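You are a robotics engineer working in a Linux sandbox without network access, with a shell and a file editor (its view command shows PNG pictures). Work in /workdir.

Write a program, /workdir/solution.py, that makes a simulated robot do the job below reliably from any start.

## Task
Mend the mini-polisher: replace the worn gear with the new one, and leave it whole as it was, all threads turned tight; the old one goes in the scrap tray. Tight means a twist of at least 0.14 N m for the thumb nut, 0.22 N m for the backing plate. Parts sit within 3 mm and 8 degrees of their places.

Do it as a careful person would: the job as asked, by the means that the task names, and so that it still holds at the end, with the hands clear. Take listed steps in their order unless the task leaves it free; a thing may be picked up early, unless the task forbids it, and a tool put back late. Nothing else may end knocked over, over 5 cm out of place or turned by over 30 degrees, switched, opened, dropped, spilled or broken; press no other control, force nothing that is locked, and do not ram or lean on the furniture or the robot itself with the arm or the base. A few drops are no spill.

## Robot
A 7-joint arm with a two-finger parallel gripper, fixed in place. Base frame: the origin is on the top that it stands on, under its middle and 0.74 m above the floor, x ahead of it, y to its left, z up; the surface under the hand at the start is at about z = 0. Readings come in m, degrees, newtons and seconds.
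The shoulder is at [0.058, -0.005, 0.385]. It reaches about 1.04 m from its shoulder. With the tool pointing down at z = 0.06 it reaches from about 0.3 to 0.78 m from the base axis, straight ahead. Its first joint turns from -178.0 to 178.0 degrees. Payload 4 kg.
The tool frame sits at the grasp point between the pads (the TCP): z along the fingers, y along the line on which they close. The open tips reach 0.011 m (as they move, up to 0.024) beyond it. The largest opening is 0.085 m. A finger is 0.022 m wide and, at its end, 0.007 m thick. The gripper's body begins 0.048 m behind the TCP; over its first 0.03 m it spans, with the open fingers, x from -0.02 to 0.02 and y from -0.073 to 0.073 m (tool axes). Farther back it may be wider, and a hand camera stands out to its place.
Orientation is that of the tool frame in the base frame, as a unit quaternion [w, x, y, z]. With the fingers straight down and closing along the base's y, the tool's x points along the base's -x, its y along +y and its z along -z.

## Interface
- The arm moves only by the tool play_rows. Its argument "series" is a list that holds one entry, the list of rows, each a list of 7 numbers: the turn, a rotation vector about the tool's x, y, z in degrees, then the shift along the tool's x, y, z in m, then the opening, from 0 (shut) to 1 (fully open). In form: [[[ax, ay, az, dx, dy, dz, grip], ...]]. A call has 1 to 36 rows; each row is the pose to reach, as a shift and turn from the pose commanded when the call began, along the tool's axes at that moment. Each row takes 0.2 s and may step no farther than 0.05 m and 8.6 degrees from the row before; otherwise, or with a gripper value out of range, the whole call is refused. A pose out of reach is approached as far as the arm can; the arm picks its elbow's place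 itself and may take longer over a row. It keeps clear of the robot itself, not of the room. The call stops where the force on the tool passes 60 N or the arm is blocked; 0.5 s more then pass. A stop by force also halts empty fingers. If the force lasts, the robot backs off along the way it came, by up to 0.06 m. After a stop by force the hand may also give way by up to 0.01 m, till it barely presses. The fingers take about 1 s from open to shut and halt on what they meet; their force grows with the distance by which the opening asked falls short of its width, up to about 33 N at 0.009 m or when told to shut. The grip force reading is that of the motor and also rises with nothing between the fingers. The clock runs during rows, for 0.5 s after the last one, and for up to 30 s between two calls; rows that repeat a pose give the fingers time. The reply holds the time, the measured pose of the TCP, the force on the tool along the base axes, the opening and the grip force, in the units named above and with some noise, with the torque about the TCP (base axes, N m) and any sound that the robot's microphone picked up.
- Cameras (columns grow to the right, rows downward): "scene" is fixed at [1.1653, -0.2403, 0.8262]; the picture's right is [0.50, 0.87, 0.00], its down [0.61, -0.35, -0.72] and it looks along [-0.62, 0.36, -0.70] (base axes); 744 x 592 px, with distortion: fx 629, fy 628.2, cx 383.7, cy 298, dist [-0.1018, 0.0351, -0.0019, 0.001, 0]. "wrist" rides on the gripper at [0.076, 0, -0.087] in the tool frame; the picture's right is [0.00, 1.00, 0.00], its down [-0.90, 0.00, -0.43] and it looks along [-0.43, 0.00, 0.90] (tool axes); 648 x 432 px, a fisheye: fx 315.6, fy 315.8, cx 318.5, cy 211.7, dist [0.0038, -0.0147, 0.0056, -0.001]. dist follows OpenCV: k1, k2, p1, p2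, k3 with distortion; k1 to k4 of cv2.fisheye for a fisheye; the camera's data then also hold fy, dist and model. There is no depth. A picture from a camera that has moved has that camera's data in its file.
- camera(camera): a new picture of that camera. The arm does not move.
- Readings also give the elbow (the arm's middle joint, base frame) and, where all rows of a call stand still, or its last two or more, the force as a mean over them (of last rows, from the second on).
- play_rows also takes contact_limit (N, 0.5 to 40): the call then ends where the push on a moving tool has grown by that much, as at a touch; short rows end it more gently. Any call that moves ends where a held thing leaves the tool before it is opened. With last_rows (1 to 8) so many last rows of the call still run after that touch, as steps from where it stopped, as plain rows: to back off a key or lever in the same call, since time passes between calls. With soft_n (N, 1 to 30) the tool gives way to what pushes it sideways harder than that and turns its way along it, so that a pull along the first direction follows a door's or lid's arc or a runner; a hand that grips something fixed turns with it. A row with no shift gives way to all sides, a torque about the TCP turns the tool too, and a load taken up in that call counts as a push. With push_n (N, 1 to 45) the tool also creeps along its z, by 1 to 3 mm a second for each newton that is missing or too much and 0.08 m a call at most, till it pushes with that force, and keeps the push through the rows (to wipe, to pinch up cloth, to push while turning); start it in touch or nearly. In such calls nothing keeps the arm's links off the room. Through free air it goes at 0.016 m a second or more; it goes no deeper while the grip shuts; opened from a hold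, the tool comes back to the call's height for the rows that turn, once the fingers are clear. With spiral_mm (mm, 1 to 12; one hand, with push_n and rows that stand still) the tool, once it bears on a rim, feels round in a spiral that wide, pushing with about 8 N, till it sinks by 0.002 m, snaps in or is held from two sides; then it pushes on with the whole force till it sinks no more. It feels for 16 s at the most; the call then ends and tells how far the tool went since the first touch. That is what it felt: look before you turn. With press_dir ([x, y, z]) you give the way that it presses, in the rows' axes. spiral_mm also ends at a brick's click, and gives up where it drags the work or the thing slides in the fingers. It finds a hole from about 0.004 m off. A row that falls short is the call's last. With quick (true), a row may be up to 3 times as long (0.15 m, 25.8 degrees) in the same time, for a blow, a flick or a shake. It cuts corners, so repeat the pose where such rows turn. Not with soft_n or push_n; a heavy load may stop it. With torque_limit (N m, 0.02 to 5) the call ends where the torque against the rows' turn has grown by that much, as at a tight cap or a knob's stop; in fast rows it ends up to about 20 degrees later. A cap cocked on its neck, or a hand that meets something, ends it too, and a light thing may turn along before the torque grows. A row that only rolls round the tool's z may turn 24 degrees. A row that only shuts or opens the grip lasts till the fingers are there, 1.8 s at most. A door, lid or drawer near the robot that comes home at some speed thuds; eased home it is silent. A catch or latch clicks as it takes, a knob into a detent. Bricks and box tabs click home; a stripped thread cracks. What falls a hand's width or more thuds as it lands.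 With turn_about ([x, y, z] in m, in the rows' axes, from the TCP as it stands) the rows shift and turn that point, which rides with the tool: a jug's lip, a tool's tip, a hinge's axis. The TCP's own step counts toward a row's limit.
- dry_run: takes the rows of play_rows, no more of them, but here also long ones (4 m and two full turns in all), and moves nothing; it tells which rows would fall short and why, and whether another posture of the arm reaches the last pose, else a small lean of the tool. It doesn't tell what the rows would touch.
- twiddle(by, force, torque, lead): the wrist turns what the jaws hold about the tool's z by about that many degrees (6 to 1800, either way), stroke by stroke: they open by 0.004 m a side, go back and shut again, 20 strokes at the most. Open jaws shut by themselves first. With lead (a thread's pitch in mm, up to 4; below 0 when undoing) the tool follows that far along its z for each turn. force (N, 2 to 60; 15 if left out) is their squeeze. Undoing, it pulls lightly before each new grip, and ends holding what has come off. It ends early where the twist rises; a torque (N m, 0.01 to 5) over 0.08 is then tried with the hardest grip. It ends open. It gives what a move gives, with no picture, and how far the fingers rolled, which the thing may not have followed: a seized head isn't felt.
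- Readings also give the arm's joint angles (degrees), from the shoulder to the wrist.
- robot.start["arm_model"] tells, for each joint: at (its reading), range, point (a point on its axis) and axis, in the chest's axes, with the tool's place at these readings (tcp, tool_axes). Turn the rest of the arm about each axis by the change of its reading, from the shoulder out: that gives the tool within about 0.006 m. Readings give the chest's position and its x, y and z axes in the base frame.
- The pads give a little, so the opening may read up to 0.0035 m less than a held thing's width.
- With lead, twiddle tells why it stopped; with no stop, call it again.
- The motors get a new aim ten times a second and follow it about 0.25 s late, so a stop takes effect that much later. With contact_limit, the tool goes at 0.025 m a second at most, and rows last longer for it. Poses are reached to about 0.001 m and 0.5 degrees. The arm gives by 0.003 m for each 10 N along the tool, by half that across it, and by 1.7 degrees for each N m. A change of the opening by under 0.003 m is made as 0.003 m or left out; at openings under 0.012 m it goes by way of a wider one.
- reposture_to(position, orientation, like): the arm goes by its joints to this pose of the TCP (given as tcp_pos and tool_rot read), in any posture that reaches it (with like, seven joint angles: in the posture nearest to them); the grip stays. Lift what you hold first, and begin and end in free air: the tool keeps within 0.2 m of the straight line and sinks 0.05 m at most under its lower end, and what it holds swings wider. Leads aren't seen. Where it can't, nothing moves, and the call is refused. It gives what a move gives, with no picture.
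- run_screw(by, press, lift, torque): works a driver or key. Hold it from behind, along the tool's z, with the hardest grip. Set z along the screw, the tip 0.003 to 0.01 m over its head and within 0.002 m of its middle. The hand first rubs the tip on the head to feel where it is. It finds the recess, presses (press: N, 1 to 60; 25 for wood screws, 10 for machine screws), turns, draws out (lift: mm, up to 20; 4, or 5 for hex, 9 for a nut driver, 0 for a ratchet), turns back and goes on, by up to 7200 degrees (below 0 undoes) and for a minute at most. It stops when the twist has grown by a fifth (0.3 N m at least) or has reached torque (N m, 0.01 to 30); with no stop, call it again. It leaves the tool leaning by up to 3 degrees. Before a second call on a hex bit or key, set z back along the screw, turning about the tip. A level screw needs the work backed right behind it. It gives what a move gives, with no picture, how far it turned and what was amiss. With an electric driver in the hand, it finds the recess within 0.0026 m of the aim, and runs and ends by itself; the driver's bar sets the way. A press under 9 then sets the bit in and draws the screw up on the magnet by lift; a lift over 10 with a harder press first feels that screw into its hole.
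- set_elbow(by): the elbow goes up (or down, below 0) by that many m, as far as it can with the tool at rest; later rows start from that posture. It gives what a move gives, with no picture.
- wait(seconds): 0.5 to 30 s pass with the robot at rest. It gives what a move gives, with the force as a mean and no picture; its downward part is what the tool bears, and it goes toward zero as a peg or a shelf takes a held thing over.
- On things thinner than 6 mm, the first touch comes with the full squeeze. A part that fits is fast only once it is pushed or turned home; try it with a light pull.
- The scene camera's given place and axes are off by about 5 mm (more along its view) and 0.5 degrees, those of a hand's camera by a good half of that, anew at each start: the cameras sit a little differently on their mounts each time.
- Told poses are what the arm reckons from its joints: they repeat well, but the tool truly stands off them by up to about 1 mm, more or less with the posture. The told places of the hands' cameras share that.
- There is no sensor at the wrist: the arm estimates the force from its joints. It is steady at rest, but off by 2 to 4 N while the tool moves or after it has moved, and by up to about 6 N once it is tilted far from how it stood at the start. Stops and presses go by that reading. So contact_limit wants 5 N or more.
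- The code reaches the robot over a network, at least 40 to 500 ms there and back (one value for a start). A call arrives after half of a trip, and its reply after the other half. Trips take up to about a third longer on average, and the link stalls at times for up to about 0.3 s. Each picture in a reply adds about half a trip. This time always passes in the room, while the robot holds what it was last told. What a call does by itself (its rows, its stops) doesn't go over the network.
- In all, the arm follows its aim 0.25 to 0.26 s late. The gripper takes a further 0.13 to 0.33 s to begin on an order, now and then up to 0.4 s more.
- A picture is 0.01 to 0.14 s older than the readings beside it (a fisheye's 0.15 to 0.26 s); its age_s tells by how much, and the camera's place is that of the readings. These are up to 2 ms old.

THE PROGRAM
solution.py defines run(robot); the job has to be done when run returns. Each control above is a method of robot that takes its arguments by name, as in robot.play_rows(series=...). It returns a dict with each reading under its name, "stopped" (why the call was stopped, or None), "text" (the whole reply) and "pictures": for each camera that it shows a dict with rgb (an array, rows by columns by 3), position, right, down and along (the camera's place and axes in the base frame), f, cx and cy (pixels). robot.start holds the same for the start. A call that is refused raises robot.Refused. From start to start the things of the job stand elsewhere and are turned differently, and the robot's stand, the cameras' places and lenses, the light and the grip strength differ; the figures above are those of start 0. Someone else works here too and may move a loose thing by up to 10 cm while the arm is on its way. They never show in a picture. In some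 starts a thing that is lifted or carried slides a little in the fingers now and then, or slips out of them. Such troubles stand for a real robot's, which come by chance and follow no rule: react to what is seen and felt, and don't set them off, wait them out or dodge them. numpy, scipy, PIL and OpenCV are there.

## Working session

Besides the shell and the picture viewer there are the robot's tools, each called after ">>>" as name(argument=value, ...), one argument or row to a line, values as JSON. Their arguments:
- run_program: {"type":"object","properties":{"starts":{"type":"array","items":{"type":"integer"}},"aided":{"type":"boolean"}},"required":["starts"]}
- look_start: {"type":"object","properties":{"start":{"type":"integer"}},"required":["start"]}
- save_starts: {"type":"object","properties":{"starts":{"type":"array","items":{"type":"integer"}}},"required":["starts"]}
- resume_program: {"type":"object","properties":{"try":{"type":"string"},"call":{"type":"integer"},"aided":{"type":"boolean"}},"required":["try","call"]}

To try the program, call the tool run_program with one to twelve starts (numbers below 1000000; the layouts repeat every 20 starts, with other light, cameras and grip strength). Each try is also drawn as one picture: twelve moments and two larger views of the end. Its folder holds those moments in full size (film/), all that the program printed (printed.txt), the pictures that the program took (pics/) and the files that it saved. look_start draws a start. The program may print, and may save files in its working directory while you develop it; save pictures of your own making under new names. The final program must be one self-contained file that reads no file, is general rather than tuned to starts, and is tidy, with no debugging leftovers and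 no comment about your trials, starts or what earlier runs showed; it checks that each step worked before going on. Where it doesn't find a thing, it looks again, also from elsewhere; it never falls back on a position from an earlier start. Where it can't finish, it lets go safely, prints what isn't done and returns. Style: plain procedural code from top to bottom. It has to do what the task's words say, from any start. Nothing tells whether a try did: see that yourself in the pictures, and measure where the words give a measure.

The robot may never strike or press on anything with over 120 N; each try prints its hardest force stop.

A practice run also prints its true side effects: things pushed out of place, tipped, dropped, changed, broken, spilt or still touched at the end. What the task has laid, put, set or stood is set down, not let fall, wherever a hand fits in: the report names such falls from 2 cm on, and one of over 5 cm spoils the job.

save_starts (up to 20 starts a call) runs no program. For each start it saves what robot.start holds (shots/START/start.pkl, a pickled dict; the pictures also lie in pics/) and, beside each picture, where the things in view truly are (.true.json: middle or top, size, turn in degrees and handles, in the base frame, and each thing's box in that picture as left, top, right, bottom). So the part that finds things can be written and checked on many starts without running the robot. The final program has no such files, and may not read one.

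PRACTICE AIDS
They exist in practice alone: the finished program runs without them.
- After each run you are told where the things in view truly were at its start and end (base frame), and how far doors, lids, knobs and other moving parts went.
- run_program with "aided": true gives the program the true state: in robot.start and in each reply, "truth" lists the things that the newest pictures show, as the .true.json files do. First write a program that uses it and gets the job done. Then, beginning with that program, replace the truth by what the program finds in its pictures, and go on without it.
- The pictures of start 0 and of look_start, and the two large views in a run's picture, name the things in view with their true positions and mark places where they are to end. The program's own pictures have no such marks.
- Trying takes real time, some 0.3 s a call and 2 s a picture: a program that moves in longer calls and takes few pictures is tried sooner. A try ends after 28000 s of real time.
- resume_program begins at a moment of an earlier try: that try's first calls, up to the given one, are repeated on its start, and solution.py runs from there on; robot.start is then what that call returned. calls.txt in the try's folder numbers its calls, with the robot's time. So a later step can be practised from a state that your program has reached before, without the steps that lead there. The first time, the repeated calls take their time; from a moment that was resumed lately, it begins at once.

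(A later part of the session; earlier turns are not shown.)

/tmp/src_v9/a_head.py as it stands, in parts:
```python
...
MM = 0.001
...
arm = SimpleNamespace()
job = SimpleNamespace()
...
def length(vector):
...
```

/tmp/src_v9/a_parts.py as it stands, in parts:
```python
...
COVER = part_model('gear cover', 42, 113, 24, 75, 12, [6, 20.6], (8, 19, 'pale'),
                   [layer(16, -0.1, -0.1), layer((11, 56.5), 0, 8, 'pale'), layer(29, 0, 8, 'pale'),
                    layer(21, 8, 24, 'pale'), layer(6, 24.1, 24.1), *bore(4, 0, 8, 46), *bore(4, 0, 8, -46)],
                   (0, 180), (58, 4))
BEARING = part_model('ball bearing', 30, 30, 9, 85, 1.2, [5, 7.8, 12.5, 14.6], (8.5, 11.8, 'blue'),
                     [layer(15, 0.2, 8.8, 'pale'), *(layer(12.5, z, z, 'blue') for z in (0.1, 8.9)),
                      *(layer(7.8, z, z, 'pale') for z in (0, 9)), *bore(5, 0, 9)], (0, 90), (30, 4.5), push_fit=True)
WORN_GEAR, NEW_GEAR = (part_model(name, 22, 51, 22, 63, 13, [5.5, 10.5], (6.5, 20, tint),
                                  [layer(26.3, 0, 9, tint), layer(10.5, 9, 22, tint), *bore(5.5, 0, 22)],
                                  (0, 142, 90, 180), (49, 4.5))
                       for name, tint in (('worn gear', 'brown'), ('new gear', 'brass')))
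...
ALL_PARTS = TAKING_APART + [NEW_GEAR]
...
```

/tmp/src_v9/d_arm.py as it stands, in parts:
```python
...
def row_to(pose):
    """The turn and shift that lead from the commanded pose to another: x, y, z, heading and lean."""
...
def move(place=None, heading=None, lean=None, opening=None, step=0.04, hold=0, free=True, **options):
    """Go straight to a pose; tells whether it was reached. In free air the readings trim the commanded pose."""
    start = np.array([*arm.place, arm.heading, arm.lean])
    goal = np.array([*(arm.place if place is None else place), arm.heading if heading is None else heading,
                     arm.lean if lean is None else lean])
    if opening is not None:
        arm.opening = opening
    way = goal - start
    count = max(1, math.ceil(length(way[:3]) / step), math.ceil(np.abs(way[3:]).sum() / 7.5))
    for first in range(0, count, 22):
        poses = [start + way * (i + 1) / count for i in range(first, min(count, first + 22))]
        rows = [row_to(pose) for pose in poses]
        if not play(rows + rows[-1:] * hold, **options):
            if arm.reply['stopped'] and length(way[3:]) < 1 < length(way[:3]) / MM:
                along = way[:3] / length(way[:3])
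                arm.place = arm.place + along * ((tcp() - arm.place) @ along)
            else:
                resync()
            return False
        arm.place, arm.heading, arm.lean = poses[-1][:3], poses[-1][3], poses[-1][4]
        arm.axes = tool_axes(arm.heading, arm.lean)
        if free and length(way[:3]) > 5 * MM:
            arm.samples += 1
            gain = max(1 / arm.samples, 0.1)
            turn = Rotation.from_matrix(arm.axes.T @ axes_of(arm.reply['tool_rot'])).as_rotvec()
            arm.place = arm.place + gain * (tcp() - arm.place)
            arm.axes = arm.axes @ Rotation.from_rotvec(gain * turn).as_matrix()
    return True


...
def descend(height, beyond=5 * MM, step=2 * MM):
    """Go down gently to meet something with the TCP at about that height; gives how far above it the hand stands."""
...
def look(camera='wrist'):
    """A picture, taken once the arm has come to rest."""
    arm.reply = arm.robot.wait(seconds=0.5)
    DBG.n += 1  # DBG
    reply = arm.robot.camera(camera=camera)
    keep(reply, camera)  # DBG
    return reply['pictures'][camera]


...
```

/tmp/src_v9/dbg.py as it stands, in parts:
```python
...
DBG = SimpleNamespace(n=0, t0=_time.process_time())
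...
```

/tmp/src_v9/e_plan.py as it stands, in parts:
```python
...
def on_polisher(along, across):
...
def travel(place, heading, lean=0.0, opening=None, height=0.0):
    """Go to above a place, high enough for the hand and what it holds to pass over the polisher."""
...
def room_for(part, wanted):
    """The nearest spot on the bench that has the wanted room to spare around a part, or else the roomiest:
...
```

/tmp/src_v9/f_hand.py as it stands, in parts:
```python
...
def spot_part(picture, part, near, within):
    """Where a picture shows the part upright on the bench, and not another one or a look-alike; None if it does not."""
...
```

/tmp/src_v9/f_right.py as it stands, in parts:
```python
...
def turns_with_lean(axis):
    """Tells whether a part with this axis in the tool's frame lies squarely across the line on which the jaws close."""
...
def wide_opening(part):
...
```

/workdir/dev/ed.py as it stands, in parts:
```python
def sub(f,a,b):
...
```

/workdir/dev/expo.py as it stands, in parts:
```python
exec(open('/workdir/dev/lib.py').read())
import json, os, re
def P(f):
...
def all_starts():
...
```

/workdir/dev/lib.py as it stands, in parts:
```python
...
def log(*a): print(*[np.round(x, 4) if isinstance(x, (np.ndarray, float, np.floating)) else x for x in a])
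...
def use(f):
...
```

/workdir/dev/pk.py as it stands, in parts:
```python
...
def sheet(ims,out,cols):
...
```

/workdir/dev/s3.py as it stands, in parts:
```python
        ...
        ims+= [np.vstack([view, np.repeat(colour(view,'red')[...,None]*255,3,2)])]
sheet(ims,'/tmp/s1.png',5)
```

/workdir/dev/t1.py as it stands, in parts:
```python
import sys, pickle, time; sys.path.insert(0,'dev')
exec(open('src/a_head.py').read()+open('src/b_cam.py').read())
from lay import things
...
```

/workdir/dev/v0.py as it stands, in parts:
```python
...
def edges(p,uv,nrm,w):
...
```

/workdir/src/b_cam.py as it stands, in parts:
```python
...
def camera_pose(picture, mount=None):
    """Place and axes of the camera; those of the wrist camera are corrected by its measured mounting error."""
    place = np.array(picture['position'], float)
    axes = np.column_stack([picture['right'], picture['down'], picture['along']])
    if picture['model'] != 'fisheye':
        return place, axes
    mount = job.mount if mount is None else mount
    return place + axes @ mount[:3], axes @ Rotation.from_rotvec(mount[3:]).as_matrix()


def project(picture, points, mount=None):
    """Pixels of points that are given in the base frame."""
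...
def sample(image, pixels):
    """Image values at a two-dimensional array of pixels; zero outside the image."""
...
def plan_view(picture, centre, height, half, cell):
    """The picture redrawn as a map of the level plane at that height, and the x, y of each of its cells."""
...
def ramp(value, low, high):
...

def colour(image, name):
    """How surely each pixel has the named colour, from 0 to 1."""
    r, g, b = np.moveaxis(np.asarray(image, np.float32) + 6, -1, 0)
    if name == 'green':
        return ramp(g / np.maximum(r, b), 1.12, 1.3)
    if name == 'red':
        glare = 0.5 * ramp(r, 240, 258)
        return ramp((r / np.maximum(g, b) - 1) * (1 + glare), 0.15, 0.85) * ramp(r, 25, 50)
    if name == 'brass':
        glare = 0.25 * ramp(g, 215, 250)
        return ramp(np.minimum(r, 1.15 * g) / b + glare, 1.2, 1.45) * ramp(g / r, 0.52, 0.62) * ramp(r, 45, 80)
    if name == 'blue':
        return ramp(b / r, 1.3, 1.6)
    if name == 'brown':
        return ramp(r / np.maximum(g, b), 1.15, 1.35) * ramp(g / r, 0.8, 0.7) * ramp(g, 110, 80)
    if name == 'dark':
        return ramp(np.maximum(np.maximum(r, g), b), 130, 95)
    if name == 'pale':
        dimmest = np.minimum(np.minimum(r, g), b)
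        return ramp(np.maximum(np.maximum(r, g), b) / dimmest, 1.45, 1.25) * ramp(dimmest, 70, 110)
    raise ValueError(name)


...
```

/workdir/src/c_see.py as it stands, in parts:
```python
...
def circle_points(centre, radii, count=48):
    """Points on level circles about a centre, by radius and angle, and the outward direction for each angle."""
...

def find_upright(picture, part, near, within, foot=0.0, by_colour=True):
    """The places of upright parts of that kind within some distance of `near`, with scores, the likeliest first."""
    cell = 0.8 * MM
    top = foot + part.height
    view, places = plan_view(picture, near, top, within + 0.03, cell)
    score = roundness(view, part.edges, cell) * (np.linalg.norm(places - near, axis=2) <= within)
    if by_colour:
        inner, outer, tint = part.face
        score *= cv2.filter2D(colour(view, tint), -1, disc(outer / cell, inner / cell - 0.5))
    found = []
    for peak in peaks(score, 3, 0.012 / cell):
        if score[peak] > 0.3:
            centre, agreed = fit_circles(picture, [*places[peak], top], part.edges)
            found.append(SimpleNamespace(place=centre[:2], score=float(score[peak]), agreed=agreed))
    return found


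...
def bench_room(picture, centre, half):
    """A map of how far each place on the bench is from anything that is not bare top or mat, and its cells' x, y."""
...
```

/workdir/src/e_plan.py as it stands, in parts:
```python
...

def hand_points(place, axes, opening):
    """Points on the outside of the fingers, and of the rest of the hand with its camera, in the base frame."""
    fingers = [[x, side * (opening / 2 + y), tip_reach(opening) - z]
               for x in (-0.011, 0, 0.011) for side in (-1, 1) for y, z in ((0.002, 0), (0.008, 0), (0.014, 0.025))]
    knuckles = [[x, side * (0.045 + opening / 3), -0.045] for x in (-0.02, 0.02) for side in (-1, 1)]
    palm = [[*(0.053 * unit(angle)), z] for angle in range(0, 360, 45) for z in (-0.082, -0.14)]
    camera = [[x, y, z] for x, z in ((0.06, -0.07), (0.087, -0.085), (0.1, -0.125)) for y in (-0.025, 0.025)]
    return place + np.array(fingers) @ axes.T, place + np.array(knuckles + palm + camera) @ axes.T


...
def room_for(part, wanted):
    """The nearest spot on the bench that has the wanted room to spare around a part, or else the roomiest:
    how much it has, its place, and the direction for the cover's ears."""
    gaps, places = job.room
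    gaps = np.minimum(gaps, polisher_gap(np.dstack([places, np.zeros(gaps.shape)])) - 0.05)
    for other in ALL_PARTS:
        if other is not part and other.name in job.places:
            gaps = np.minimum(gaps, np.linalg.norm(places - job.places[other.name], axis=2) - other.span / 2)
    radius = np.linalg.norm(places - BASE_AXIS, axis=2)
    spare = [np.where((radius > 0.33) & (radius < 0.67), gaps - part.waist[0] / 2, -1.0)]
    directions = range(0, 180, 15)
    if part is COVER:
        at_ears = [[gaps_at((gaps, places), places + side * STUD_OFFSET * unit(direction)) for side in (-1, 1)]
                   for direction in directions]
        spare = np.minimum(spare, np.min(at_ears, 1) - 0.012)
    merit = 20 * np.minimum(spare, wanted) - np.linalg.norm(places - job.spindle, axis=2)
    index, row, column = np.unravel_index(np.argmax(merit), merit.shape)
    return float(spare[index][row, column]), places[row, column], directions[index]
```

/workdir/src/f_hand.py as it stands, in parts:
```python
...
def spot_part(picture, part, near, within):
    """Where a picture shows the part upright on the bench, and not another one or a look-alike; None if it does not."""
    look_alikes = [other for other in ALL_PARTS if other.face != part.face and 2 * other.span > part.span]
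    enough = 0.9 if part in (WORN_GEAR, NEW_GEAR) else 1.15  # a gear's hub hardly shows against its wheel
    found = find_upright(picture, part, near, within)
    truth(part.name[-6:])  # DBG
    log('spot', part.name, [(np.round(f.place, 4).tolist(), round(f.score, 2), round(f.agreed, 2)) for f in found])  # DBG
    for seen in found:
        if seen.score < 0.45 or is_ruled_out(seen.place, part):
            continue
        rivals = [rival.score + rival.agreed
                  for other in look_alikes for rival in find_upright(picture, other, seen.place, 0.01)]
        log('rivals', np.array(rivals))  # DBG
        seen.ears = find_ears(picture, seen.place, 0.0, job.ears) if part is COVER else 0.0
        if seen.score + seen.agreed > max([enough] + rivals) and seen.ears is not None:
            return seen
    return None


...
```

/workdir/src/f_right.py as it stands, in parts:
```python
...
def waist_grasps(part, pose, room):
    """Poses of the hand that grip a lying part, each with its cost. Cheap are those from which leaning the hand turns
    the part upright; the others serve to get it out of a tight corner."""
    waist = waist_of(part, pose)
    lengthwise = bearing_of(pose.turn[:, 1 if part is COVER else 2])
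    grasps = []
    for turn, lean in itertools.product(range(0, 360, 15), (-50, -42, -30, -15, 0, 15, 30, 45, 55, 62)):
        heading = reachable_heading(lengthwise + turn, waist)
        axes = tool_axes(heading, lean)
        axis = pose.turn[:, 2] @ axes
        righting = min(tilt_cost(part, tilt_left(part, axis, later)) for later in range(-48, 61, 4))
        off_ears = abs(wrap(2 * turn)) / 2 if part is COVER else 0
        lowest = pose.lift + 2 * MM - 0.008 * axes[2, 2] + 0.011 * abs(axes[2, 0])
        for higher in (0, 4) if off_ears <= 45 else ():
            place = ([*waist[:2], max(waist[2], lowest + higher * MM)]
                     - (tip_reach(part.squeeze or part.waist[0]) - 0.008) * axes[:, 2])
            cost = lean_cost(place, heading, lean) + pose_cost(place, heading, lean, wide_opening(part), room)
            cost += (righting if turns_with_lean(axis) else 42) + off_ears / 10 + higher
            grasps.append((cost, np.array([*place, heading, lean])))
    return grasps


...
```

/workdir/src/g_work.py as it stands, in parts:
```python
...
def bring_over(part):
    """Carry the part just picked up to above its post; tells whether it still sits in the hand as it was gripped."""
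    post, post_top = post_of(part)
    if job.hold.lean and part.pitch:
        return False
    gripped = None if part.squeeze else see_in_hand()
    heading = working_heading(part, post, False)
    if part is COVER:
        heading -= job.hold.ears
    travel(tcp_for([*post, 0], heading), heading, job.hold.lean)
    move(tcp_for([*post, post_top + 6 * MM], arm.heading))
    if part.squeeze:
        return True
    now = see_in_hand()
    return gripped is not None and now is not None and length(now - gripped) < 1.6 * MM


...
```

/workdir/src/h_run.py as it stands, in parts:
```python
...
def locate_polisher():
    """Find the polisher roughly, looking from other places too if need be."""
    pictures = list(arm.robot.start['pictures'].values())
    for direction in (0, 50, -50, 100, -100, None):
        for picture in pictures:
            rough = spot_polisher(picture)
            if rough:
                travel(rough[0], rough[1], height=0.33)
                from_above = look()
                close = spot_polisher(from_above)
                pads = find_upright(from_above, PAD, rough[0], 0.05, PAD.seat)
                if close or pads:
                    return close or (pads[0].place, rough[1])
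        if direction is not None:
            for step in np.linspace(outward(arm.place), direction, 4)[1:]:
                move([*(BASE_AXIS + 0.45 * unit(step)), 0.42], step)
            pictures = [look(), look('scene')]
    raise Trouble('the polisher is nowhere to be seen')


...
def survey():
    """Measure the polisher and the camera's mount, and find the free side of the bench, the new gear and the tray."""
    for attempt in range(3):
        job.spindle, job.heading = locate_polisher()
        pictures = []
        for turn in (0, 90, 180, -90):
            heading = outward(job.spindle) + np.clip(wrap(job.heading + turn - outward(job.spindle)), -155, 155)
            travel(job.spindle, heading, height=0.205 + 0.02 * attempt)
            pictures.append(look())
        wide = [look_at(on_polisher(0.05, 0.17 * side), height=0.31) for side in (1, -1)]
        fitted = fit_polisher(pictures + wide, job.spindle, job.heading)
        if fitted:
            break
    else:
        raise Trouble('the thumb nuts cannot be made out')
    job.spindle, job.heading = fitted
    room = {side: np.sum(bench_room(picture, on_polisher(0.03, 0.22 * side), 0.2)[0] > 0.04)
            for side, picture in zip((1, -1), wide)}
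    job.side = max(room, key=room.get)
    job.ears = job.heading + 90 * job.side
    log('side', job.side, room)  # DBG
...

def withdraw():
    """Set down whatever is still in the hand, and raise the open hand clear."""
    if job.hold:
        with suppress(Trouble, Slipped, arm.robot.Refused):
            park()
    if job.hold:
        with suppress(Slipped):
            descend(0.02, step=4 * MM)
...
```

```bash
cd /workdir && cat > dev/s7.py <<'E'
exec(open('/workdir/dev/lib.py').read())
ims=[]
for run,k in (('074_start772',0),('074_start677',-2),('074_start518',-1)):
    fs=sorted(glob.glob(f'/workdir/runs/{run}/0*_look_at.pkl'))
    if run.endswith('772'): fs=[fs[1]]
    elif run.endswith('677'): fs=[fs[-2]]
    else:
        n=[l for l in open(f'/workdir/runs/{run}/log.txt').read().split('===== fit the gear cover')[1].split('\n') if 'PIC' in l][0].split()[2]
        fs=[f'/workdir/runs/{run}/{n}.pkl']
    d=use(fs[0]); p=d['picture']
    gaps,_=bench_room(p,np.array(p['position'][:2]),0.4)
    ims+=[p['rgb'], np.repeat(np.clip(gaps*4000,0,255)[...,None],3,2)]
    print(run, np.percentile(p['rgb'][60:200,200:450].reshape(-1,3),[50,80],axis=0))
sheet(ims[0::2]+ims[1::2],'/tmp/s1.png',3)
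E
python3 dev/s7.py
```

```text
074_start772 [[204. 176. 155.]
 [213. 184. 163.]]
074_start677 [[158. 188. 197.]
 [190. 226. 240.]]
074_start518 [[254. 254. 254.]
 [255. 255. 255.]]
```

View /tmp/s1.png

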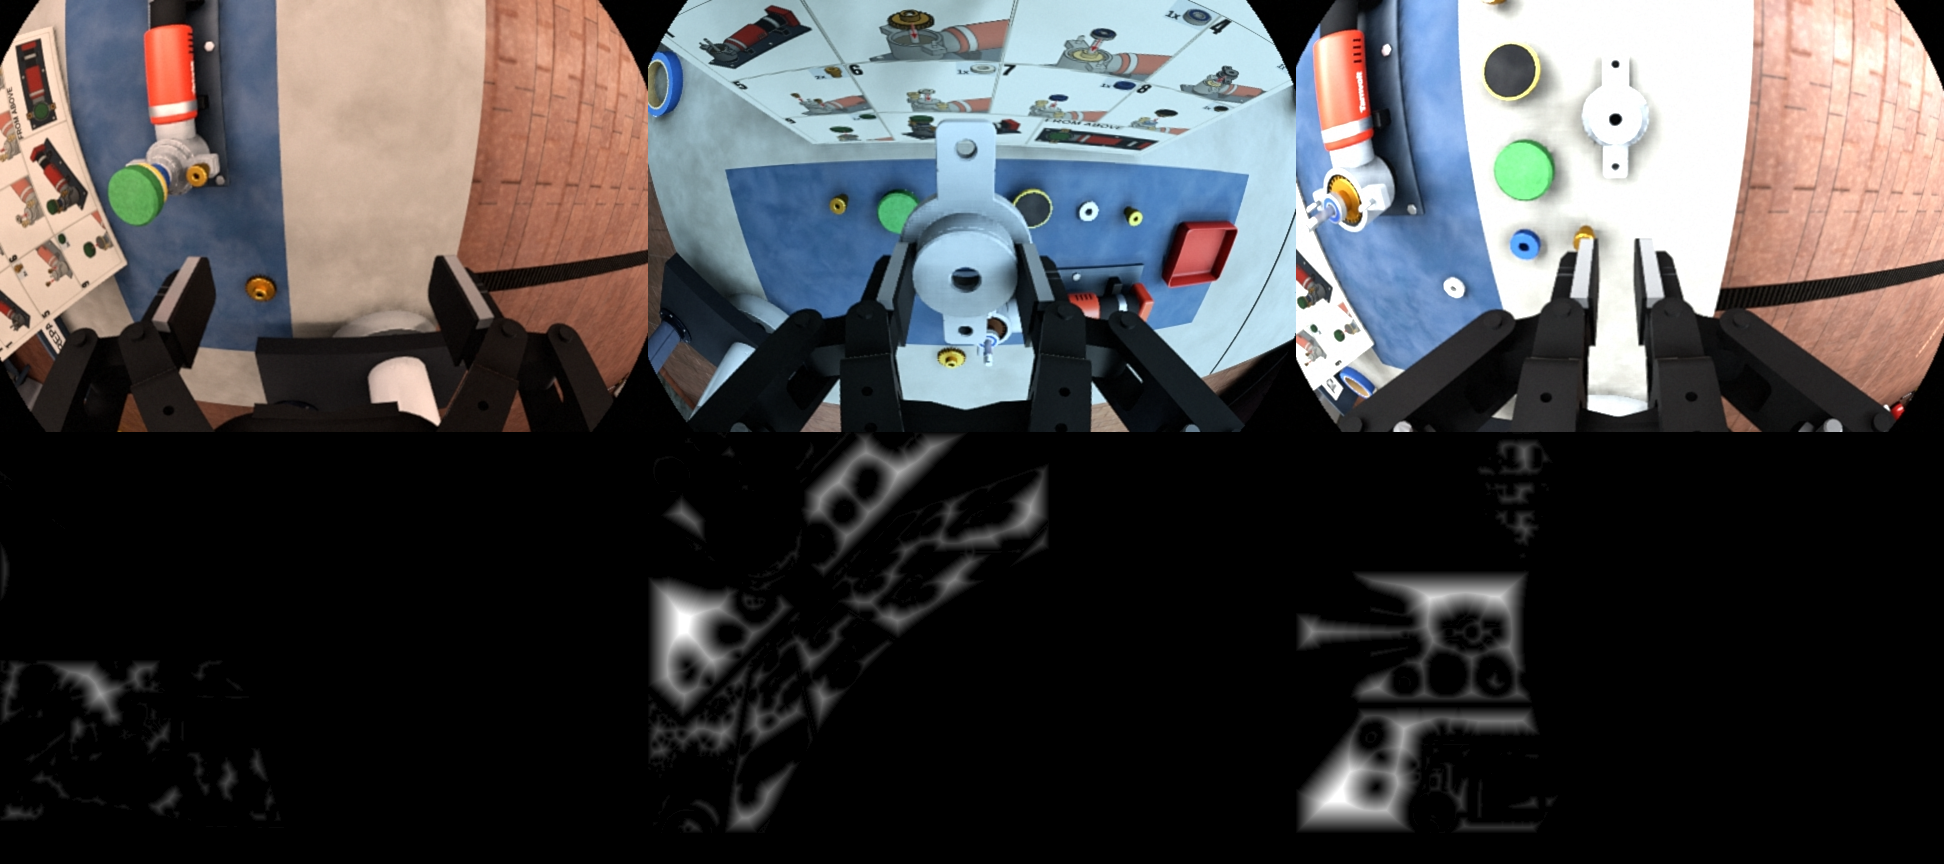

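```bash
cd /workdir && for r in 518 603; do echo "--- $r"; grep -v '^#\|^    |\|^rivals\|   T\|^dry\|^plan\|^feel\|^foot\|^lowered\|^park\|^calib' runs/074_start$r/log.txt | cut -c1-130 | awk '{k=$1 $2 $3; c[k]++; if (c[k]<=4 || $1=="=====") print}' | grep -v '===== take off the \(foam\|back\|dust\|right\|left\)' | head -62; done; grep '^plan grease' runs/074_start516/log.txt
```

```text
--- 518
===== find the polisher, the new gear and the scrap tray
side -1 {1: np.int64(5065), -1: np.int64(12986)}
spot new gear [([0.3854, 0.249], 0.63, 0.45), ([0.4609, 0.2455], 0.36, 0.41)]
spot new gear [([0.3858, 0.2485], 0.66, 0.56), ([0.4613, 0.2328], 0.41, 0.38)]
spot new gear [([0.4623, 0.1748], 0.32, 0.32), ([0.4622, 0.3035], 0.32, 0.25)]
spot new gear [([0.3849, 0.2488], 0.83, 0.57)]
tray [0.8744 0.3187]
===== take off the grease seal
===== take off the gear cover
===== take off the ball bearing
===== take off the worn gear
tray [0.8549 0.3082] [0.8744 0.3187] 28
tray [0.8504 0.3082] [0.8549 0.3082] 24
in tray [([0.8396, 0.3041], 0.7, 0.93)]
===== fit the new gear
POSE new gear [0.3852 0.2491 0.0119] tilt 0 dir -66 lift 0.0 score 0.547
RIGHT pose [0.383, 0.252, 0.025, -51.0, 15.0] cost [np.float64(4.0)]
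RIGHT pose [0.728, -0.048, 0.025, 86.163, 15.0] cost [np.float64(0.5)]
RIGHT released at tilt 0.0004 [ 0.7295 -0.0445]
[-7.4, 15.1, -4.1, 80.8, 1.0, 84.3, -0.8]
in hand new gear hold [-3.03e-02 -0.00e+00  3.73e+01] [([-0.25, 0.55], 0.63, 0.7)]
in hand new gear hold [-3.03e-02 -0.00e+00  3.73e+01] [([0.14, 0.35], 0.65, 0.67)]
===== fit the ball bearing
spot ball bearing [([0.6384, 0.0191], 0.56, 0.52)]
spot ball bearing []
fallen? ball bearing [0.639  0.0192 0.0046] 0 0.3507
fallen? ball bearing [0.727  0.2032 0.015 ] 90 0.3418
fallen? ball bearing [0.563 0.04  0.015] 90 0.3322
fallen? ball bearing [0.6774 0.2136 0.015 ] 90 0.3227
again [0.639  0.0192] [1, 1]
spot ball bearing [([0.6387, 0.0191], 0.65, 0.7)]
spot ball bearing [([0.6387, 0.0188], 0.91, 0.69)]
in hand ball bearing hold [ 0.3645  0.     25.1   ] [([-0.37, 0.31], 0.88, 0.62)]
in hand ball bearing hold [ 0.3645  0.     25.1   ] [([-0.06, 0.62], 0.85, 0.57)]
===== fit the gear cover
spot gear cover [([0.5361, -0.025], 0.63, 0.38)]
spot gear cover [([0.5365, -0.0255], 0.51, 0.06)]
fallen? gear cover [ 0.537  -0.0256  0.0121] 0 0.2983
again [ 0.537  -0.0256] [2, 2]
spot gear cover [([0.5361, -0.0251], 0.5, 0.07)]
POSE gear cover [ 0.5362 -0.0248  0.0141] tilt 0 dir 0 lift 0.002 score 0.4662
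RIGHT pose [0.536, -0.025, 0.023, -0.0, 0.0] cost [np.float64(0.9)]
RIGHT pose [0.698, -0.027, 0.021, -92.406, 0.0] cost [np.float64(0.0)]
RIGHT released at tilt 0.0 [ 0.6987 -0.0266]
[-0.9, 14.9, 2.1, 81.0, -0.4, 84.3, 0.4]
spot gear cover [([0.6985, -0.027], 0.51, 0.18)]
fallen? gear cover [ 0.6995 -0.0266  0.0121] 0 0.2943
again [ 0.6995 -0.0266] [2]
POSE gear cover [ 0.6987 -0.0274  0.0121] tilt 0 dir 0 lift 0.0 score 0.4335
RIGHT pose [0.699, -0.027, 0.021, -92.0, 0.0] cost [np.float64(0.5)]
RIGHT pose [0.542, -0.057, 0.022, 83.28, 0.0] cost [np.float64(0.2)]
RIGHT released at tilt 0.0 [ 0.5422 -0.0571]
[-8.1, 14.9, -1.5, 80.9, 0.3, 84.3, -0.2]
fallen? gear cover [ 0.5407 -0.0584  0.0121] 0 0.305
again [ 0.5407 -0.0584] [1]
POSE gear cover [ 0.5423 -0.0584  0.0136] tilt 0 dir 0 lift 0.0015 score 0.4135
RIGHT pose [0.542, -0.058, 0.023, 82.0, 0.0] cost [np.float64(0.7)]
[-8.7, 14.8, -1.9, 81.0, 0.3, 84.2, 0.0]
RIGHT pose [0.542, -0.058, 0.023, -98.0, 0.0] cost [np.float64(1.0)]
[-8.9, 15.0, -2.6, 80.9, 0.9, 84.4, -1.0]
RIGHT pose [0.543, -0.055, 0.025, 82.0, -15.0] cost [np.float64(1.4)]
[-9.0, 14.9, -2.9, 81.0, 0.6, 84.2, -0.5]
--- 603
===== find the polisher, the new gear and the scrap tray
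side -1 {1: np.int64(4668), -1: np.int64(13169)}
spot new gear [([0.3076, -0.0297], 0.5, 0.33), ([0.4602, 0.1994], 0.34, 0.28), ([0.3172, -0.0127], 0.33, 0.21)]
spot new gear [([0.3101, -0.0275], 0.64, 0.56), ([0.4607, 0.181], 0.4, 0.26)]
spot new gear [([0.3093, -0.0285], 0.43, 0.38), ([0.454, 0.1217], 0.38, 0.31), ([0.4534, 0.2575], 0.37, 0.26)]
spot new gear []
tray [0.8632 0.2623]
===== take off the grease seal
===== take off the gear cover
===== take off the ball bearing
===== take off the worn gear
tray [0.8542 0.2593] [0.8632 0.2623] 22
in tray [([0.8401, 0.2551], 0.89, 0.82)]
===== fit the new gear
in hand new gear hold [-2.2648 -0.     38.863 ] [([-0.82, -0.32], 0.71, 0.76)]
in hand new gear hold [-2.2648 -0.     38.863 ] [([-0.29, 0.05], 0.62, 0.64)]
===== fit the ball bearing
spot ball bearing [([0.4697, -0.0736], 0.91, 0.84), ([0.4052, 0.0237], 0.68, 0.27)]
spot ball bearing [([0.4701, -0.0728], 0.92, 0.88)]
in hand ball bearing hold [-0.181  0.    25.4  ] [([-0.08, 0.25], 0.92, 0.71)]
in hand ball bearing hold [-0.181  0.    25.4  ] [([0.59, 0.14], 0.81, 0.72)]
===== fit the gear cover
spot gear cover [([0.6399, -0.0495], 0.91, 0.8), ([0.6523, 0.0201], 0.55, 0.03)]
spot gear cover [([0.6401, -0.0494], 0.95, 0.96)]
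in hand gear cover hold [-0.0575 -0.     34.3   ] [([-0.31, -0.35], 0.79, 0.8)]
ears 14.5906 14.9321
in hand gear cover hold [-0.0575 -0.     34.3   ] [([0.05, -0.4], 0.73, 0.71)]
ears -90.1341 -90.081
===== fit the left thumb nut
spot left thumb nut [([0.5331, -0.0532], 0.96, 0.9), ([0.4491, 0.007], 0.36, 0.42)]
spot left thumb nut [([0.5337, -0.0528], 0.92, 0.9)]
in hand left thumb nut hold [ 0.1317 -0.     39.7   ] [([-0.59, 0.07], 0.93, 0.97)]
in hand left thumb nut hold [ 0.1317 -0.     39.7   ] [([-0.79, -0.12], 0.98, 1.0)]
turned 600.0
turned 900.0
turned 1200.0
turned 1278.9924
turned 1578.9924
turned 1878.9924
turned 2154.286
turned 2158.5973
===== fit the right thumb nut
spot right thumb nut [([0.4453, 0.0086], 0.37, 0.33)]
spot right thumb nut [([0.4445, 0.0087], 0.47, 0.32)]
fallen? right thumb nut [0.4417 0.0152 0.0131] 0 0.3205
again [0.4417 0.0152] [4]
spot right thumb nut [([0.4466, 0.0137], 0.3, 0.27)]
POSE right thumb nut [0.4441 0.0192 0.011 ] tilt 89 dir -104 lift 0.0 score 0.5255
RIGHT pose [0.44, 0.002, 0.027, -104.138, -42.0] cost [np.float64(4.6)]
[0.6, 14.7, 0.4, 81.3, 0.1, 83.9, 0.0]
RIGHT pose [0.44, 0.001, 0.027, 75.862, 45.0] cost [np.float64(5.0)]
[-0.9, 14.8, -1.1, 81.0, 0.3, 84.2, -0.1]
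RIGHT pose [0.439, -0.001, 0.023, 75.862, 62.0] cost [np.float64(5.3)]
[-1.5, 14.9, -1.5, 81.0, 0.4, 84.3, -0.4]
spot right thumb nut [([0.4469, 0.0148], 0.39, 0.38)]
fallen? right thumb nut [0.4441 0.0192 0.0108] 83 0.4198
again [0.4441 0.0192] [1]
POSE right thumb nut [0.4441 0.0192 0.0112] tilt 91 dir -100 lift 0.0 score 0.5552
RIGHT pose [0.441, 0.004, 0.028, -100.0, -30.0] cost [np.float64(4.5)]
[2.2, 14.9, 2.2, 80.9, -0.5, 84.4, 0.4]
RIGHT pose [0.441, -0.001, 0.025, 80.0, 55.0] cost [np.float64(4.7)]
[-1.5, 14.9, -1.8, 81.0, 0.5, 84.2, -0.5]
plan grease seal 0.1067 0 0.5769
plan grease seal -119.8933 -16 8.4949
```

```bash
cd /workdir && cat > dev/s8.py <<'E'
__name__='x'
exec(open('/workdir/dev/expo.py').read())
def cast(rgb):
    px=cv2.blur(rgb,(3,3))[::4,::4].reshape(-1,3).astype(float)
    px=px[(px.min(1)>80)&(px.max(1)<250)]
    gain=np.ones(3); n=0
    for spread in (1.45,1.25,1.15):
        q=px*gain; s=px[q.max(1)<spread*q.min(1)]; n=len(s)
        if n<100: break
        g=np.median(s/s[:,1:2],0); gain=g.max()/g
    return gain,n
for r in (772,677,518,603,606,516):
    fs=sorted(glob.glob(f'/workdir/runs/074_start{r}/pics/*wrist.png'))
    o=[cast(P(f)['rgb']) for f in fs]; G=np.array([g/g[1] for g,n in o]); N=[n for g,n in o]
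    print(r,'first',G[0],'med',np.median(G,0),'min',G.min(0),'max',G.max(0),'n',min(N),int(np.median(N)))
for c in ('wrist','scene'):
    rows=[]
    for n,d in all_starts().items():
        g,k=cast(P(d+f'/pics/000_{c}.png')['rgb']); rows.append((n,g[2]/g[0],g[1]/np.sqrt(g[0]*g[2]),k,g.max()))
    R=np.array(rows)
    for k,name in enumerate(('warm','magenta','n'),1):
        o=R[np.argsort(R[:,k])]; print(c,name,'low',[(int(r[0]),round(float(r[k]),2)) for r in o[:5]],'med',round(o[len(o)//2,k],2),'high',[(int(r[0]),round(float(r[k]),2)) for r in o[-5:]])
    print((R[:,4]>1.2).mean())
E
python3 dev/s8.py
```

```text
772 first [0.8649 1.     1.1234] med [0.8629 1.     1.1326] min [0.8606 1.     1.1234] max [0.8676 1.     1.1366] n 3622 6324
677 first [1.1818 1.     0.9412] med [1.183  1.     0.9502] min [1.1802 1.     0.9387] max [1.1923 1.     0.954 ] n 3737 7730
518 first [1.0097 1.     1.0042] med [1.0081 1.     1.0203] min [1.0041 1.     0.9691] max [1.0436 1.     1.0388] n 554 1169
603 first [1.0045 1.     1.0339] med [1.005  1.     1.0435] min [1.0043 1.     1.0339] max [1.009  1.     1.0559] n 3461 6122
606 first [1.0072 1.     1.0263] med [1.0071 1.     1.027 ] min [1.0061 1.     1.0175] max [1.0118 1.     1.0305] n 518 6982
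516 first [1.0529 1.     0.9736] med [1.0543 1.     0.9757] min [1.0514 1.     0.9693] max [1.0588 1.     0.9833] n 4007 7035
wrist warm low [(677, 0.8), (654, 0.9), (694, 0.9), (671, 0.91), (702, 0.91)] med 1.02 high [(512, 1.16), (653, 1.17), (706, 1.18), (701, 1.21), (772, 1.3)]
wrist magenta low [(705, 0.95), (677, 0.95), (10, 0.96), (702, 0.96), (694, 0.96)] med 0.99 high [(756, 1.02), (690, 1.02), (709, 1.02), (768, 1.02), (701, 1.06)]
wrist n low [(518, 1164.0), (510, 3036.0), (644, 3602.0), (603, 3685.0), (661, 4163.0)] med 6002.0 high [(765, 8028.0), (626, 8614.0), (766, 8615.0), (606, 8914.0), (706, 8920.0)]
0.0125
scene warm low [(728, 0.84), (645, 0.85), (778, 0.85), (610, 0.88), (654, 0.91)] med 1.04 high [(711, 1.16), (653, 1.23), (418, 1.24), (672, 1.25), (604, 1.27)]
scene magenta low [(693, 0.96), (778, 0.96), (683, 0.96), (4, 0.96), (662, 0.96)] med 0.98 high [(604, 1.01), (736, 1.02), (401, 1.02), (637, 1.02), (728, 1.05)]
scene n low [(417, 4198.0), (631, 5187.0), (773, 6202.0), (690, 7554.0), (512, 7888.0)] med 10733.0 high [(658, 15524.0), (638, 15836.0), (633, 16045.0), (505, 16066.0), (600, 16144.0)]
0.016666666666666666
```

```bash
cd /workdir && L=runs/074_start603/log.txt; grep -n '^park\|SLIP' $L | cut -c1-100; n=$(grep -n '^park right' $L | head -1 | cut -d: -f1); sed -n "$n,$((n+8))p" $L | cut -c1-190; n=$(grep -n '^RIGHT pose' $L | head -1 | cut -d: -f1); sed -n "$n,$((n+26))p" $L | grep -v '^dry\|^    |' | cut -c1-200; grep -c '^RIGHT pose' $L
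```

```text
51:park foam pad [0.4901 0.0104] 0.03
81:park backing plate [0.5761 0.0124] 0.031
98:park dust collar [0.4061 0.0224] 0.03
123:park grease seal [0.6501 0.0244] 0.0305
171:park right thumb nut [ 0.4201 -0.0376] 0.0305
220:park left thumb nut [ 0.5321 -0.0516] 0.0306
237:park gear cover [ 0.6401 -0.0496] 0.031
266:park ball bearing [ 0.4701 -0.0736] 0.0302
park right thumb nut [ 0.4201 -0.0376] 0.0305
#161 move<travel<set_down t 338.7 p [0.4899, 0.1446, 0.1828] a 168.7 F [0.2, 0.1, -0.4] Tz -0.17 w 0.0211 gf 42.6 J [-16, -59, 106] 
#162 move<travel<set_down t 341.4 p [0.4215, -0.0379, 0.1841] a 138.7 F [2.1, 0.5, -1.1] Tz -0.14 w 0.0211 gf 43.1 J [-44, -57, 96] 
#163 move<set_down<park t 342.9 p [0.421, -0.0383, 0.0689] a 138.7 F [1.3, 0.1, -0.5] Tz -0.17 w 0.0211 gf 42.4 J [-33, -38, 80] 
#164 move<descend<set_down t 346.1 p [0.4217, -0.0382, 0.0386] a 138.7 F [0.5, 1.0, 1.1] Tz -0.04 w 0.0211 gf 42.9 J [-30, -35, 73] stopped in row 12: the force on the tool changed by as muc
#165 jaws<let_go<set_down t 347.4 p [0.4217, -0.0382, 0.0385] a 138.7 F [0.68, 0.86, 0.85] Tz -0.05 w 0.0326 gf 0.1 J [-30, -35, 73] 
#166 move<set_down<park t 348.4 p [0.4208, -0.0377, 0.0788] a 138.7 F [1.0, 1.4, 0.8] Tz -0.24 w 0.0326 gf 0.1 J [-34, -40, 81] 
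#167 move<travel<look_at t 350.4 p [0.421, -0.0381, 0.2799] a 138.6 F [0.5, 0.3, -0.1] Tz -0.29 w 0.0326 gf 0.1 J [-53, -68, 108] 
#168 roll<travel<look_at t 354.4 p [0.4217, -0.0377, 0.2799] a -90.1 F [2.1, 1.1, 0.2] Tz -0.08 w 0.0326 gf 0.0 J [44, 71, -48] 
RIGHT pose [0.44, 0.002, 0.027, -104.138, -42.0] cost [np.float64(4.6)]
#490 move<<genexpr><swing_down t 996.4 p [0.5698, -0.05, 0.2402] a -90.2 F [2.2, 1.5, -0.3] Tz -0.07 w 0.0462 gf 0.1 J [29, 66, -46] 
#491 move<<genexpr><swing_down t 997.4 p [0.5698, -0.0495, 0.2402] a -90.2 F [1.7, 1.3, 0.0] Tz -0.09 w 0.0462 gf 0.0 J [30, 66, -46] 
#492 move<<genexpr><swing_down t 1000.1 p [0.4393, 0.0016, 0.2391] a -104.1 F [-0.1, 2.2, -1.0] Tz -0.28 w 0.0462 gf 0.0 J [24, 64, -31] 
#493 move<<genexpr><swing_down t 1001.5 p [0.4393, 0.0016, 0.2391] a -103.9 F [0.3, 1.8, -0.1] Tz -0.24 w 0.0462 gf 0.1 J [5, 54, -17] 
#494 move<<genexpr><swing_down t 1003.8 p [0.4401, 0.002, 0.0971] a -104.1 F [-0.9, 2.2, 0.7] Tz -0.47 w 0.0462 gf 0.0 J [-1, 44, 0] 
#495 move<descend<swing_down t 1007.8 p [0.4406, 0.0017, 0.0438] a -104.1 F [1.6, 1.1, 2.2] Tz -0.12 w 0.0462 gf 0.1 J [-3, 39, 4] stopped in row 16: the force on the tool changed by as much as was as
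#496 move<descend<swing_down t 1009.9 p [0.4396, 0.0016, 0.0419] a -104.2 F [0.01, 2.21, 2.51] Tz -0.24 w 0.0462 gf 0.3 J [-4, 39, 5] 
#497 move<descend<swing_down t 1011.1 p [0.4397, 0.0019, 0.0417] a -104.0 F [1.0, 2.4, 1.6] Tz -0.18 w 0.0462 gf 0.7 J [-4, 39, 5] stopped in row 2: the force on the tool changed by as much as was ask
#498 move<descend<swing_down t 1012.5 p [0.4396, 0.0011, 0.0398] a -104.2 F [1.2, 2.04, 4.88] Tz -0.1 w 0.0462 gf 0.1 J [-4, 39, 5] 
#499 move<descend<swing_down t 1013.7 p [0.4399, 0.0008, 0.04] a -104.2 F [-0.5, 1.1, 2.4] Tz -0.34 w 0.0462 gf 0.0 J [-4, 39, 5] stopped in row 2: the force on the tool changed by as much as was aske
#500 move<descend<swing_down t 1015.1 p [0.4402, 0.001, 0.0386] a -104.3 F [0.3, 0.89, 5.1] Tz -0.37 w 0.0462 gf 0.0 J [-4, 39, 5] 
#501 move<descend<swing_down t 1016.4 p [0.44, 0.0013, 0.0388] a -104.3 F [0.7, 1.7, 3.9] Tz -0.19 w 0.0462 gf 0.4 J [-4, 39, 5] stopped in row 3: the force on the tool changed by as much as was asked
#502 move<descend<swing_down t 1017.7 p [0.4405, 0.0008, 0.0375] a -104.3 F [0.71, 0.72, 7.08] Tz -0.2 w 0.0466 gf 0.2 J [-4, 38, 5] 
#503 move<descend<swing_down t 1019.1 p [0.4405, 0.001, 0.038] a -104.5 F [1.2, 0.6, 4.5] Tz -0.26 w 0.0466 gf 1.5 J [-4, 38, 6] stopped in row 3: the force on the tool changed by as much as was asked
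#504 move<descend<swing_down t 1020.5 p [0.4415, 0.0019, 0.0386] a -103.9 F [0.91, 0.64, 8.26] Tz -0.06 w 0.0466 gf 1.3 J [-4, 38, 5] 
#505 move<descend<swing_down t 1021.4 p [0.4406, 0.002, 0.0388] a -104.1 F [0.7, 0.9, 5.0] Tz -0.04 w 0.0462 gf 0.6 J [-4, 38, 5] 
#506 move<unwind<swing_down t 1023.5 p [0.4398, 0.0017, 0.2393] a -104.1 F [-0.6, 2.5, 1.4] Tz -0.4 w 0.0462 gf 0.0 J [4, 51, -18] 
#507 move<unwind<swing_down t 1025.8 p [0.4802, 0.0027, 0.4491] a -104.3 F [0.8, 1.2, -0.8] Tz -0.24 w 0.0462 gf 0.1 J [50, 82, -75] 
#508 swing_down<stand_up<search t 1030.5 p [0.4802, 0.0025, 0.4498] a 0.2 F [1.3, 0.0, -1.6] Tz -0.21 w 0.0462 gf 0.0 J [1, 0, 0] 
[0.6, 14.7, 0.4, 81.3, 0.1, 83.9, 0.0]
RIGHT pose [0.44, 0.001, 0.027, 75.862, 45.0] cost [np.float64(5.0)]
#510 move<<genexpr><swing_down t 1032.8 p [0.4794, 0.0029, 0.2401] a 0.1 F [0.6, 0.2, 0.6] Tz -0.23 w 0.0462 gf 0.0 J [0, 0, 0] 
#511 move<<genexpr><swing_down t 1033.8 p [0.4802, 0.0025, 0.2396] a 0.1 F [0.2, 1.7, 0.0] Tz -0.13 w 0.0462 gf 0.0 J [0, 0, 0] 
#512 move<<genexpr><swing_down t 1037.4 p [0.4401, 0.0017, 0.2399] a 75.9 F [0.2, 0.9, 0.1] Tz -0.21 w 0.0462 gf 0.0 J [-49, -41, 96] 
#513 move<<genexpr><swing_down t 1038.8 p [0.4402, 0.0016, 0.2404] a 76.0 F [1.0, 2.3, -0.8] Tz -0.07 w 0.0462 gf 0.1 J [-66, -50, 112] 
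9
```

```bash
cd /workdir && cat > dev/s9.py <<'E'
exec(open('/workdir/dev/lib.py').read())
run=sys.argv[1]; c=np.array([float(sys.argv[2]),float(sys.argv[3])])
ims=[]
for f in sorted(glob.glob(f'/workdir/runs/{run}/0*.pkl')):
    n=int(f.split('/')[-1][:4])
    if not int(sys.argv[4])<=n<=int(sys.argv[5]): continue
    p=use(f)['picture']
    v,_=plan_view(p,c,0.01,0.09,0.001)
    if v.mean()<40: continue
    v=np.ascontiguousarray(v.astype(np.uint8)); cv2.putText(v,str(n),(2,14),0,0.5,(255,0,255),1); ims.append(v)
sheet(ims[:24],'/tmp/s1.png',8)
E
python3 dev/s9.py 074_start603 0.445 0.015 150 760
```

```text
(no output)
```

View /tmp/s1.png

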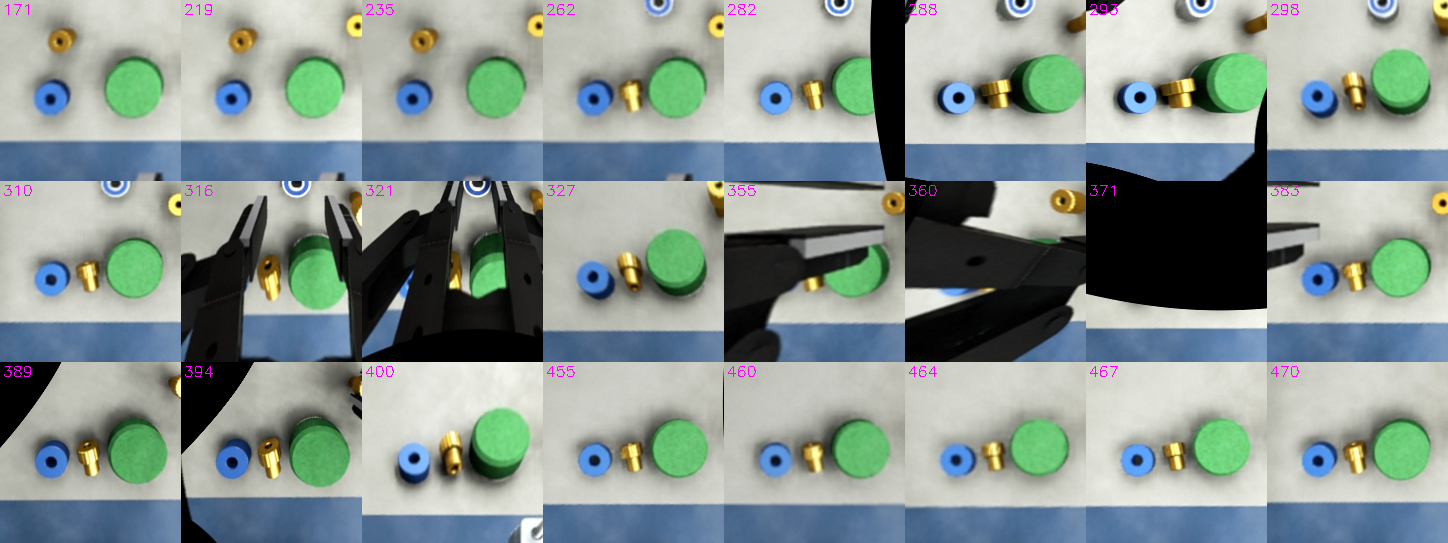

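```bash
cd /workdir && grep -n -A8 '^def look(' src/d_arm.py; grep -n -B1 -A3 "room = {side" src/h_run.py; cat > /tmp/e.py <<'E'
import sys; sys.path.insert(0,'/workdir/dev')
from ed import sub
sub('b_cam.py','''def colour(image, name):''','''def balanced(picture):
    """The picture without its colour cast: the bench and the other nearly grey things in it are made grey."""
    pixels = cv2.blur(picture['rgb'], (3, 3))[::4, ::4].reshape(-1, 3).astype(float)
    pixels = pixels[(pixels.min(1) > 80) & (pixels.max(1) < 250)]
    gain = np.ones(3)
    for spread in (1.45, 1.25, 1.15):
        greys = pixels[(pixels * gain).max(1) < spread * (pixels * gain).min(1)]
        if len(greys) > 300:
            cast = np.median(greys / greys[:, 1:2], 0)
            gain = cast.max() / cast
    return {**picture, 'rgb': np.clip(picture['rgb'] * gain, 0, 255).round().astype(np.uint8)}


def colour(image, name):''')
sub('b_cam.py','''        return ramp(b / r, 1.3, 1.6)''','''        glare = 0.5 * ramp(b, 240, 258)
        return ramp((b / r - 1) * (1 + glare), 0.3, 0.6)''')
sub('d_arm.py','''    return reply['pictures'][camera]''','''    return balanced(reply['pictures'][camera])''')
sub('h_run.py','''pictures = list(arm.robot.start['pictures'].values())''','''pictures = [balanced(picture) for picture in arm.robot.start['pictures'].values()]''')
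sub('g_work.py','''    if job.hold.lean and part.pitch:
        return False''','''    if job.hold.lean and (part.pitch or part.push_fit):  # only an upright hand can twist it
        return False''')
sub('d_arm.py','''        rows = [row_to(pose) for pose in poses]
''','''        rows = [row_to(pose) for pose in poses]
        rows[:1] = np.linspace(0, rows[0], int(length(rows[0][:3]) / 8.5) + 2)[1:]  # the hand may begin askew
''')
sub('h_run.py','''np.sum(bench_room(picture, on_polisher(0.03, 0.22 * side), 0.2)[0] > 0.04)''','''np.sum(bench_room(picture, on_polisher(0.03, 0.26 * side), 0.16)[0] ** 2)''')
sub('h_run.py','''    if job.hold:
        with suppress(Slipped):
            descend(0.02, step=4 * MM)
''','''    if job.hold:
        with suppress(Slipped):
            travel(room_for(job.hold.part, 0.03)[1], arm.heading)
            descend(0.02, step=4 * MM)
''')
sub('c_see.py','''def find_upright(''','''def whiteout(picture, part, place):
    """The share of the top rim of a part on the bench that is lost because both its sides are overexposed."""
    points, _ = circle_points([*place, part.height], np.array([sum(part.face[:2]) / 2, part.edges[-1] + 1.5 * MM]))
    return float(np.mean(sample(picture['rgb'], project(picture, points)).min((0, 2)) > 245))


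def find_upright(''')
sub('f_hand.py','''        if seen.score + seen.agreed > max([enough] + rivals) and seen.ears is not None:''','''        needed = max([enough - 0.8 * whiteout(picture, part, seen.place)] + rivals)
        log('needed', needed, whiteout(picture, part, seen.place))  # DBG
        if seen.score + seen.agreed > needed and seen.ears is not None:''')
sub('e_plan.py','''def hand_points(''','''def parts_gap(places, part):
    """The distance from each place on the bench to the nearest of the other parts."""
    gaps = [np.linalg.norm(places - job.places[other.name], axis=-1) - other.span / 2
            for other in ALL_PARTS if other is not part and other.name in job.places]
    return np.min([np.ones(places.shape[:-1]), *gaps], 0)


def hand_points(''')
sub('e_plan.py','''    for other in ALL_PARTS:
        if other is not part and other.name in job.places:
            gaps = np.minimum(gaps, np.linalg.norm(places - job.places[other.name], axis=2) - other.span / 2)
''','''    gaps = np.minimum(gaps, parts_gap(places, part))
''')
sub('f_right.py','''            cost += (righting if turns_with_lean(axis) else 42) + off_ears / 10 + higher
''','''            cost += (righting if turns_with_lean(axis) else 42) + off_ears / 10 + higher
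            fingers, _ = hand_points(place, axes, wide_opening(part))
            cost += 40 * np.any((parts_gap(fingers[:, :2], part) < 0) & (fingers[:, 2] < 0.02))
''')
E
python3 /tmp/e.py
cat > dev/s10.py <<'E'
exec(open('/workdir/dev/lib.py').read())
job.misses=[]
import re
for run in sorted(glob.glob('/workdir/runs/074_*')):
    fs=sorted(glob.glob(run+'/0*_look_at.pkl'))[:2]
    out=[]
    for side,f in zip((1,-1),fs):
        p=balanced(use(f)['picture']); out.append(round(float(np.sum(bench_room(p,on_polisher(0.03,0.26*side),0.16)[0]**2)),2))
    print(run[-8:],out)
run='/workdir/runs/074_start518'
text=open(run+'/log.txt').read()
for title,part in (('fit the new gear',NEW_GEAR),('fit the ball bearing',BEARING),('fit the gear cover',COVER)):
    lines=text.split('===== '+title)[1].split('=====')[0].split('\n'); pic=None; k=0
    for l in lines:
        if ' PIC ' in l: pic=l.split()[2]
        if l.startswith('spot') and k<5:
            k+=1; p=balanced(use(f'{run}/{pic}.pkl')['picture']); print(pic, end=' ')
            m=re.findall(r'\[([-\d.]+), ([-\d.]+)\]',l)
            near=np.array(m[0],float) if m else np.array(p['position'][:2])
            print('->',bool(spot_part(p,part,near,0.012 if m else 0.13)))
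E
python3 dev/s10.py | grep -v '^rivals' | cut -c1-150
```

```text
160:def look(camera='wrist'):
161-    """A picture, taken once the arm has come to rest."""
162-    arm.reply = arm.robot.wait(seconds=0.5)
163-    DBG.n += 1  # DBG
164-    reply = arm.robot.camera(camera=camera)
165-    keep(reply, camera)  # DBG
166-    return reply['pictures'][camera]
167-
168-
49-    job.spindle, job.heading = fitted
50:    room = {side: np.sum(bench_room(picture, on_polisher(0.03, 0.22 * side), 0.2)[0] > 0.04)
51-            for side, picture in zip((1, -1), wide)}
52-    job.side = max(room, key=room.get)
53-    job.ears = job.heading + 90 * job.side
start516 [2.66, 73.4]
start518 [10.3, 74.59]
start603 [6.57, 71.42]
start606 [2.87, 71.76]
start677 [6.8, 57.77]
start679 [9.07, 72.86]
start701 [8.5, 73.8]
start772 [6.37, 73.69]
0341_look_at spot new gear [([0.385, 0.2493], 0.77, 0.75)]
needed 0.9 0.0
-> True
0347_grip_upright spot new gear [([0.385, 0.2494], 0.36, 0.71)]
-> False
0352_look_at spot new gear [([0.3852, 0.2491], 0.74, 0.79)]
needed 0.9 0.0
-> True
0358_grip_upright spot new gear [([0.3851, 0.2494], 0.38, 0.73)]
-> False
0412_look_at spot new gear [([0.7286, -0.0454], 0.72, 0.82)]
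needed 0.9 0.0
-> True
0439_look_at spot ball bearing [([0.6384, 0.0191], 0.65, 0.54)]
needed 1.15 0.0
-> True
0444_look_at spot ball bearing []
-> False
0451_look_at spot ball bearing [([0.6386, 0.0192], 0.73, 0.7)]
needed 1.15 0.0
-> True
0456_grip_upright spot ball bearing [([0.6387, 0.0189], 0.93, 0.69)]
needed 1.15 0.0
-> True
0495_look_at spot gear cover [([0.5361, -0.025], 0.64, 0.35)]Traceback (most recent call last):
  File "/workdir/dev/s10.py", line 20, in <module>
    print('->',bool(spot_part(p,part,near,0.012 if m else 0.13)))
                    ~~~~~~~~~^^^^^^^^^^^^^^^^^^^^^^^^^^^^^^^^^^
  File "<string>", line 912, in spot_part
AttributeError: 'types.SimpleNamespace' object has no attribute 'ears'
```

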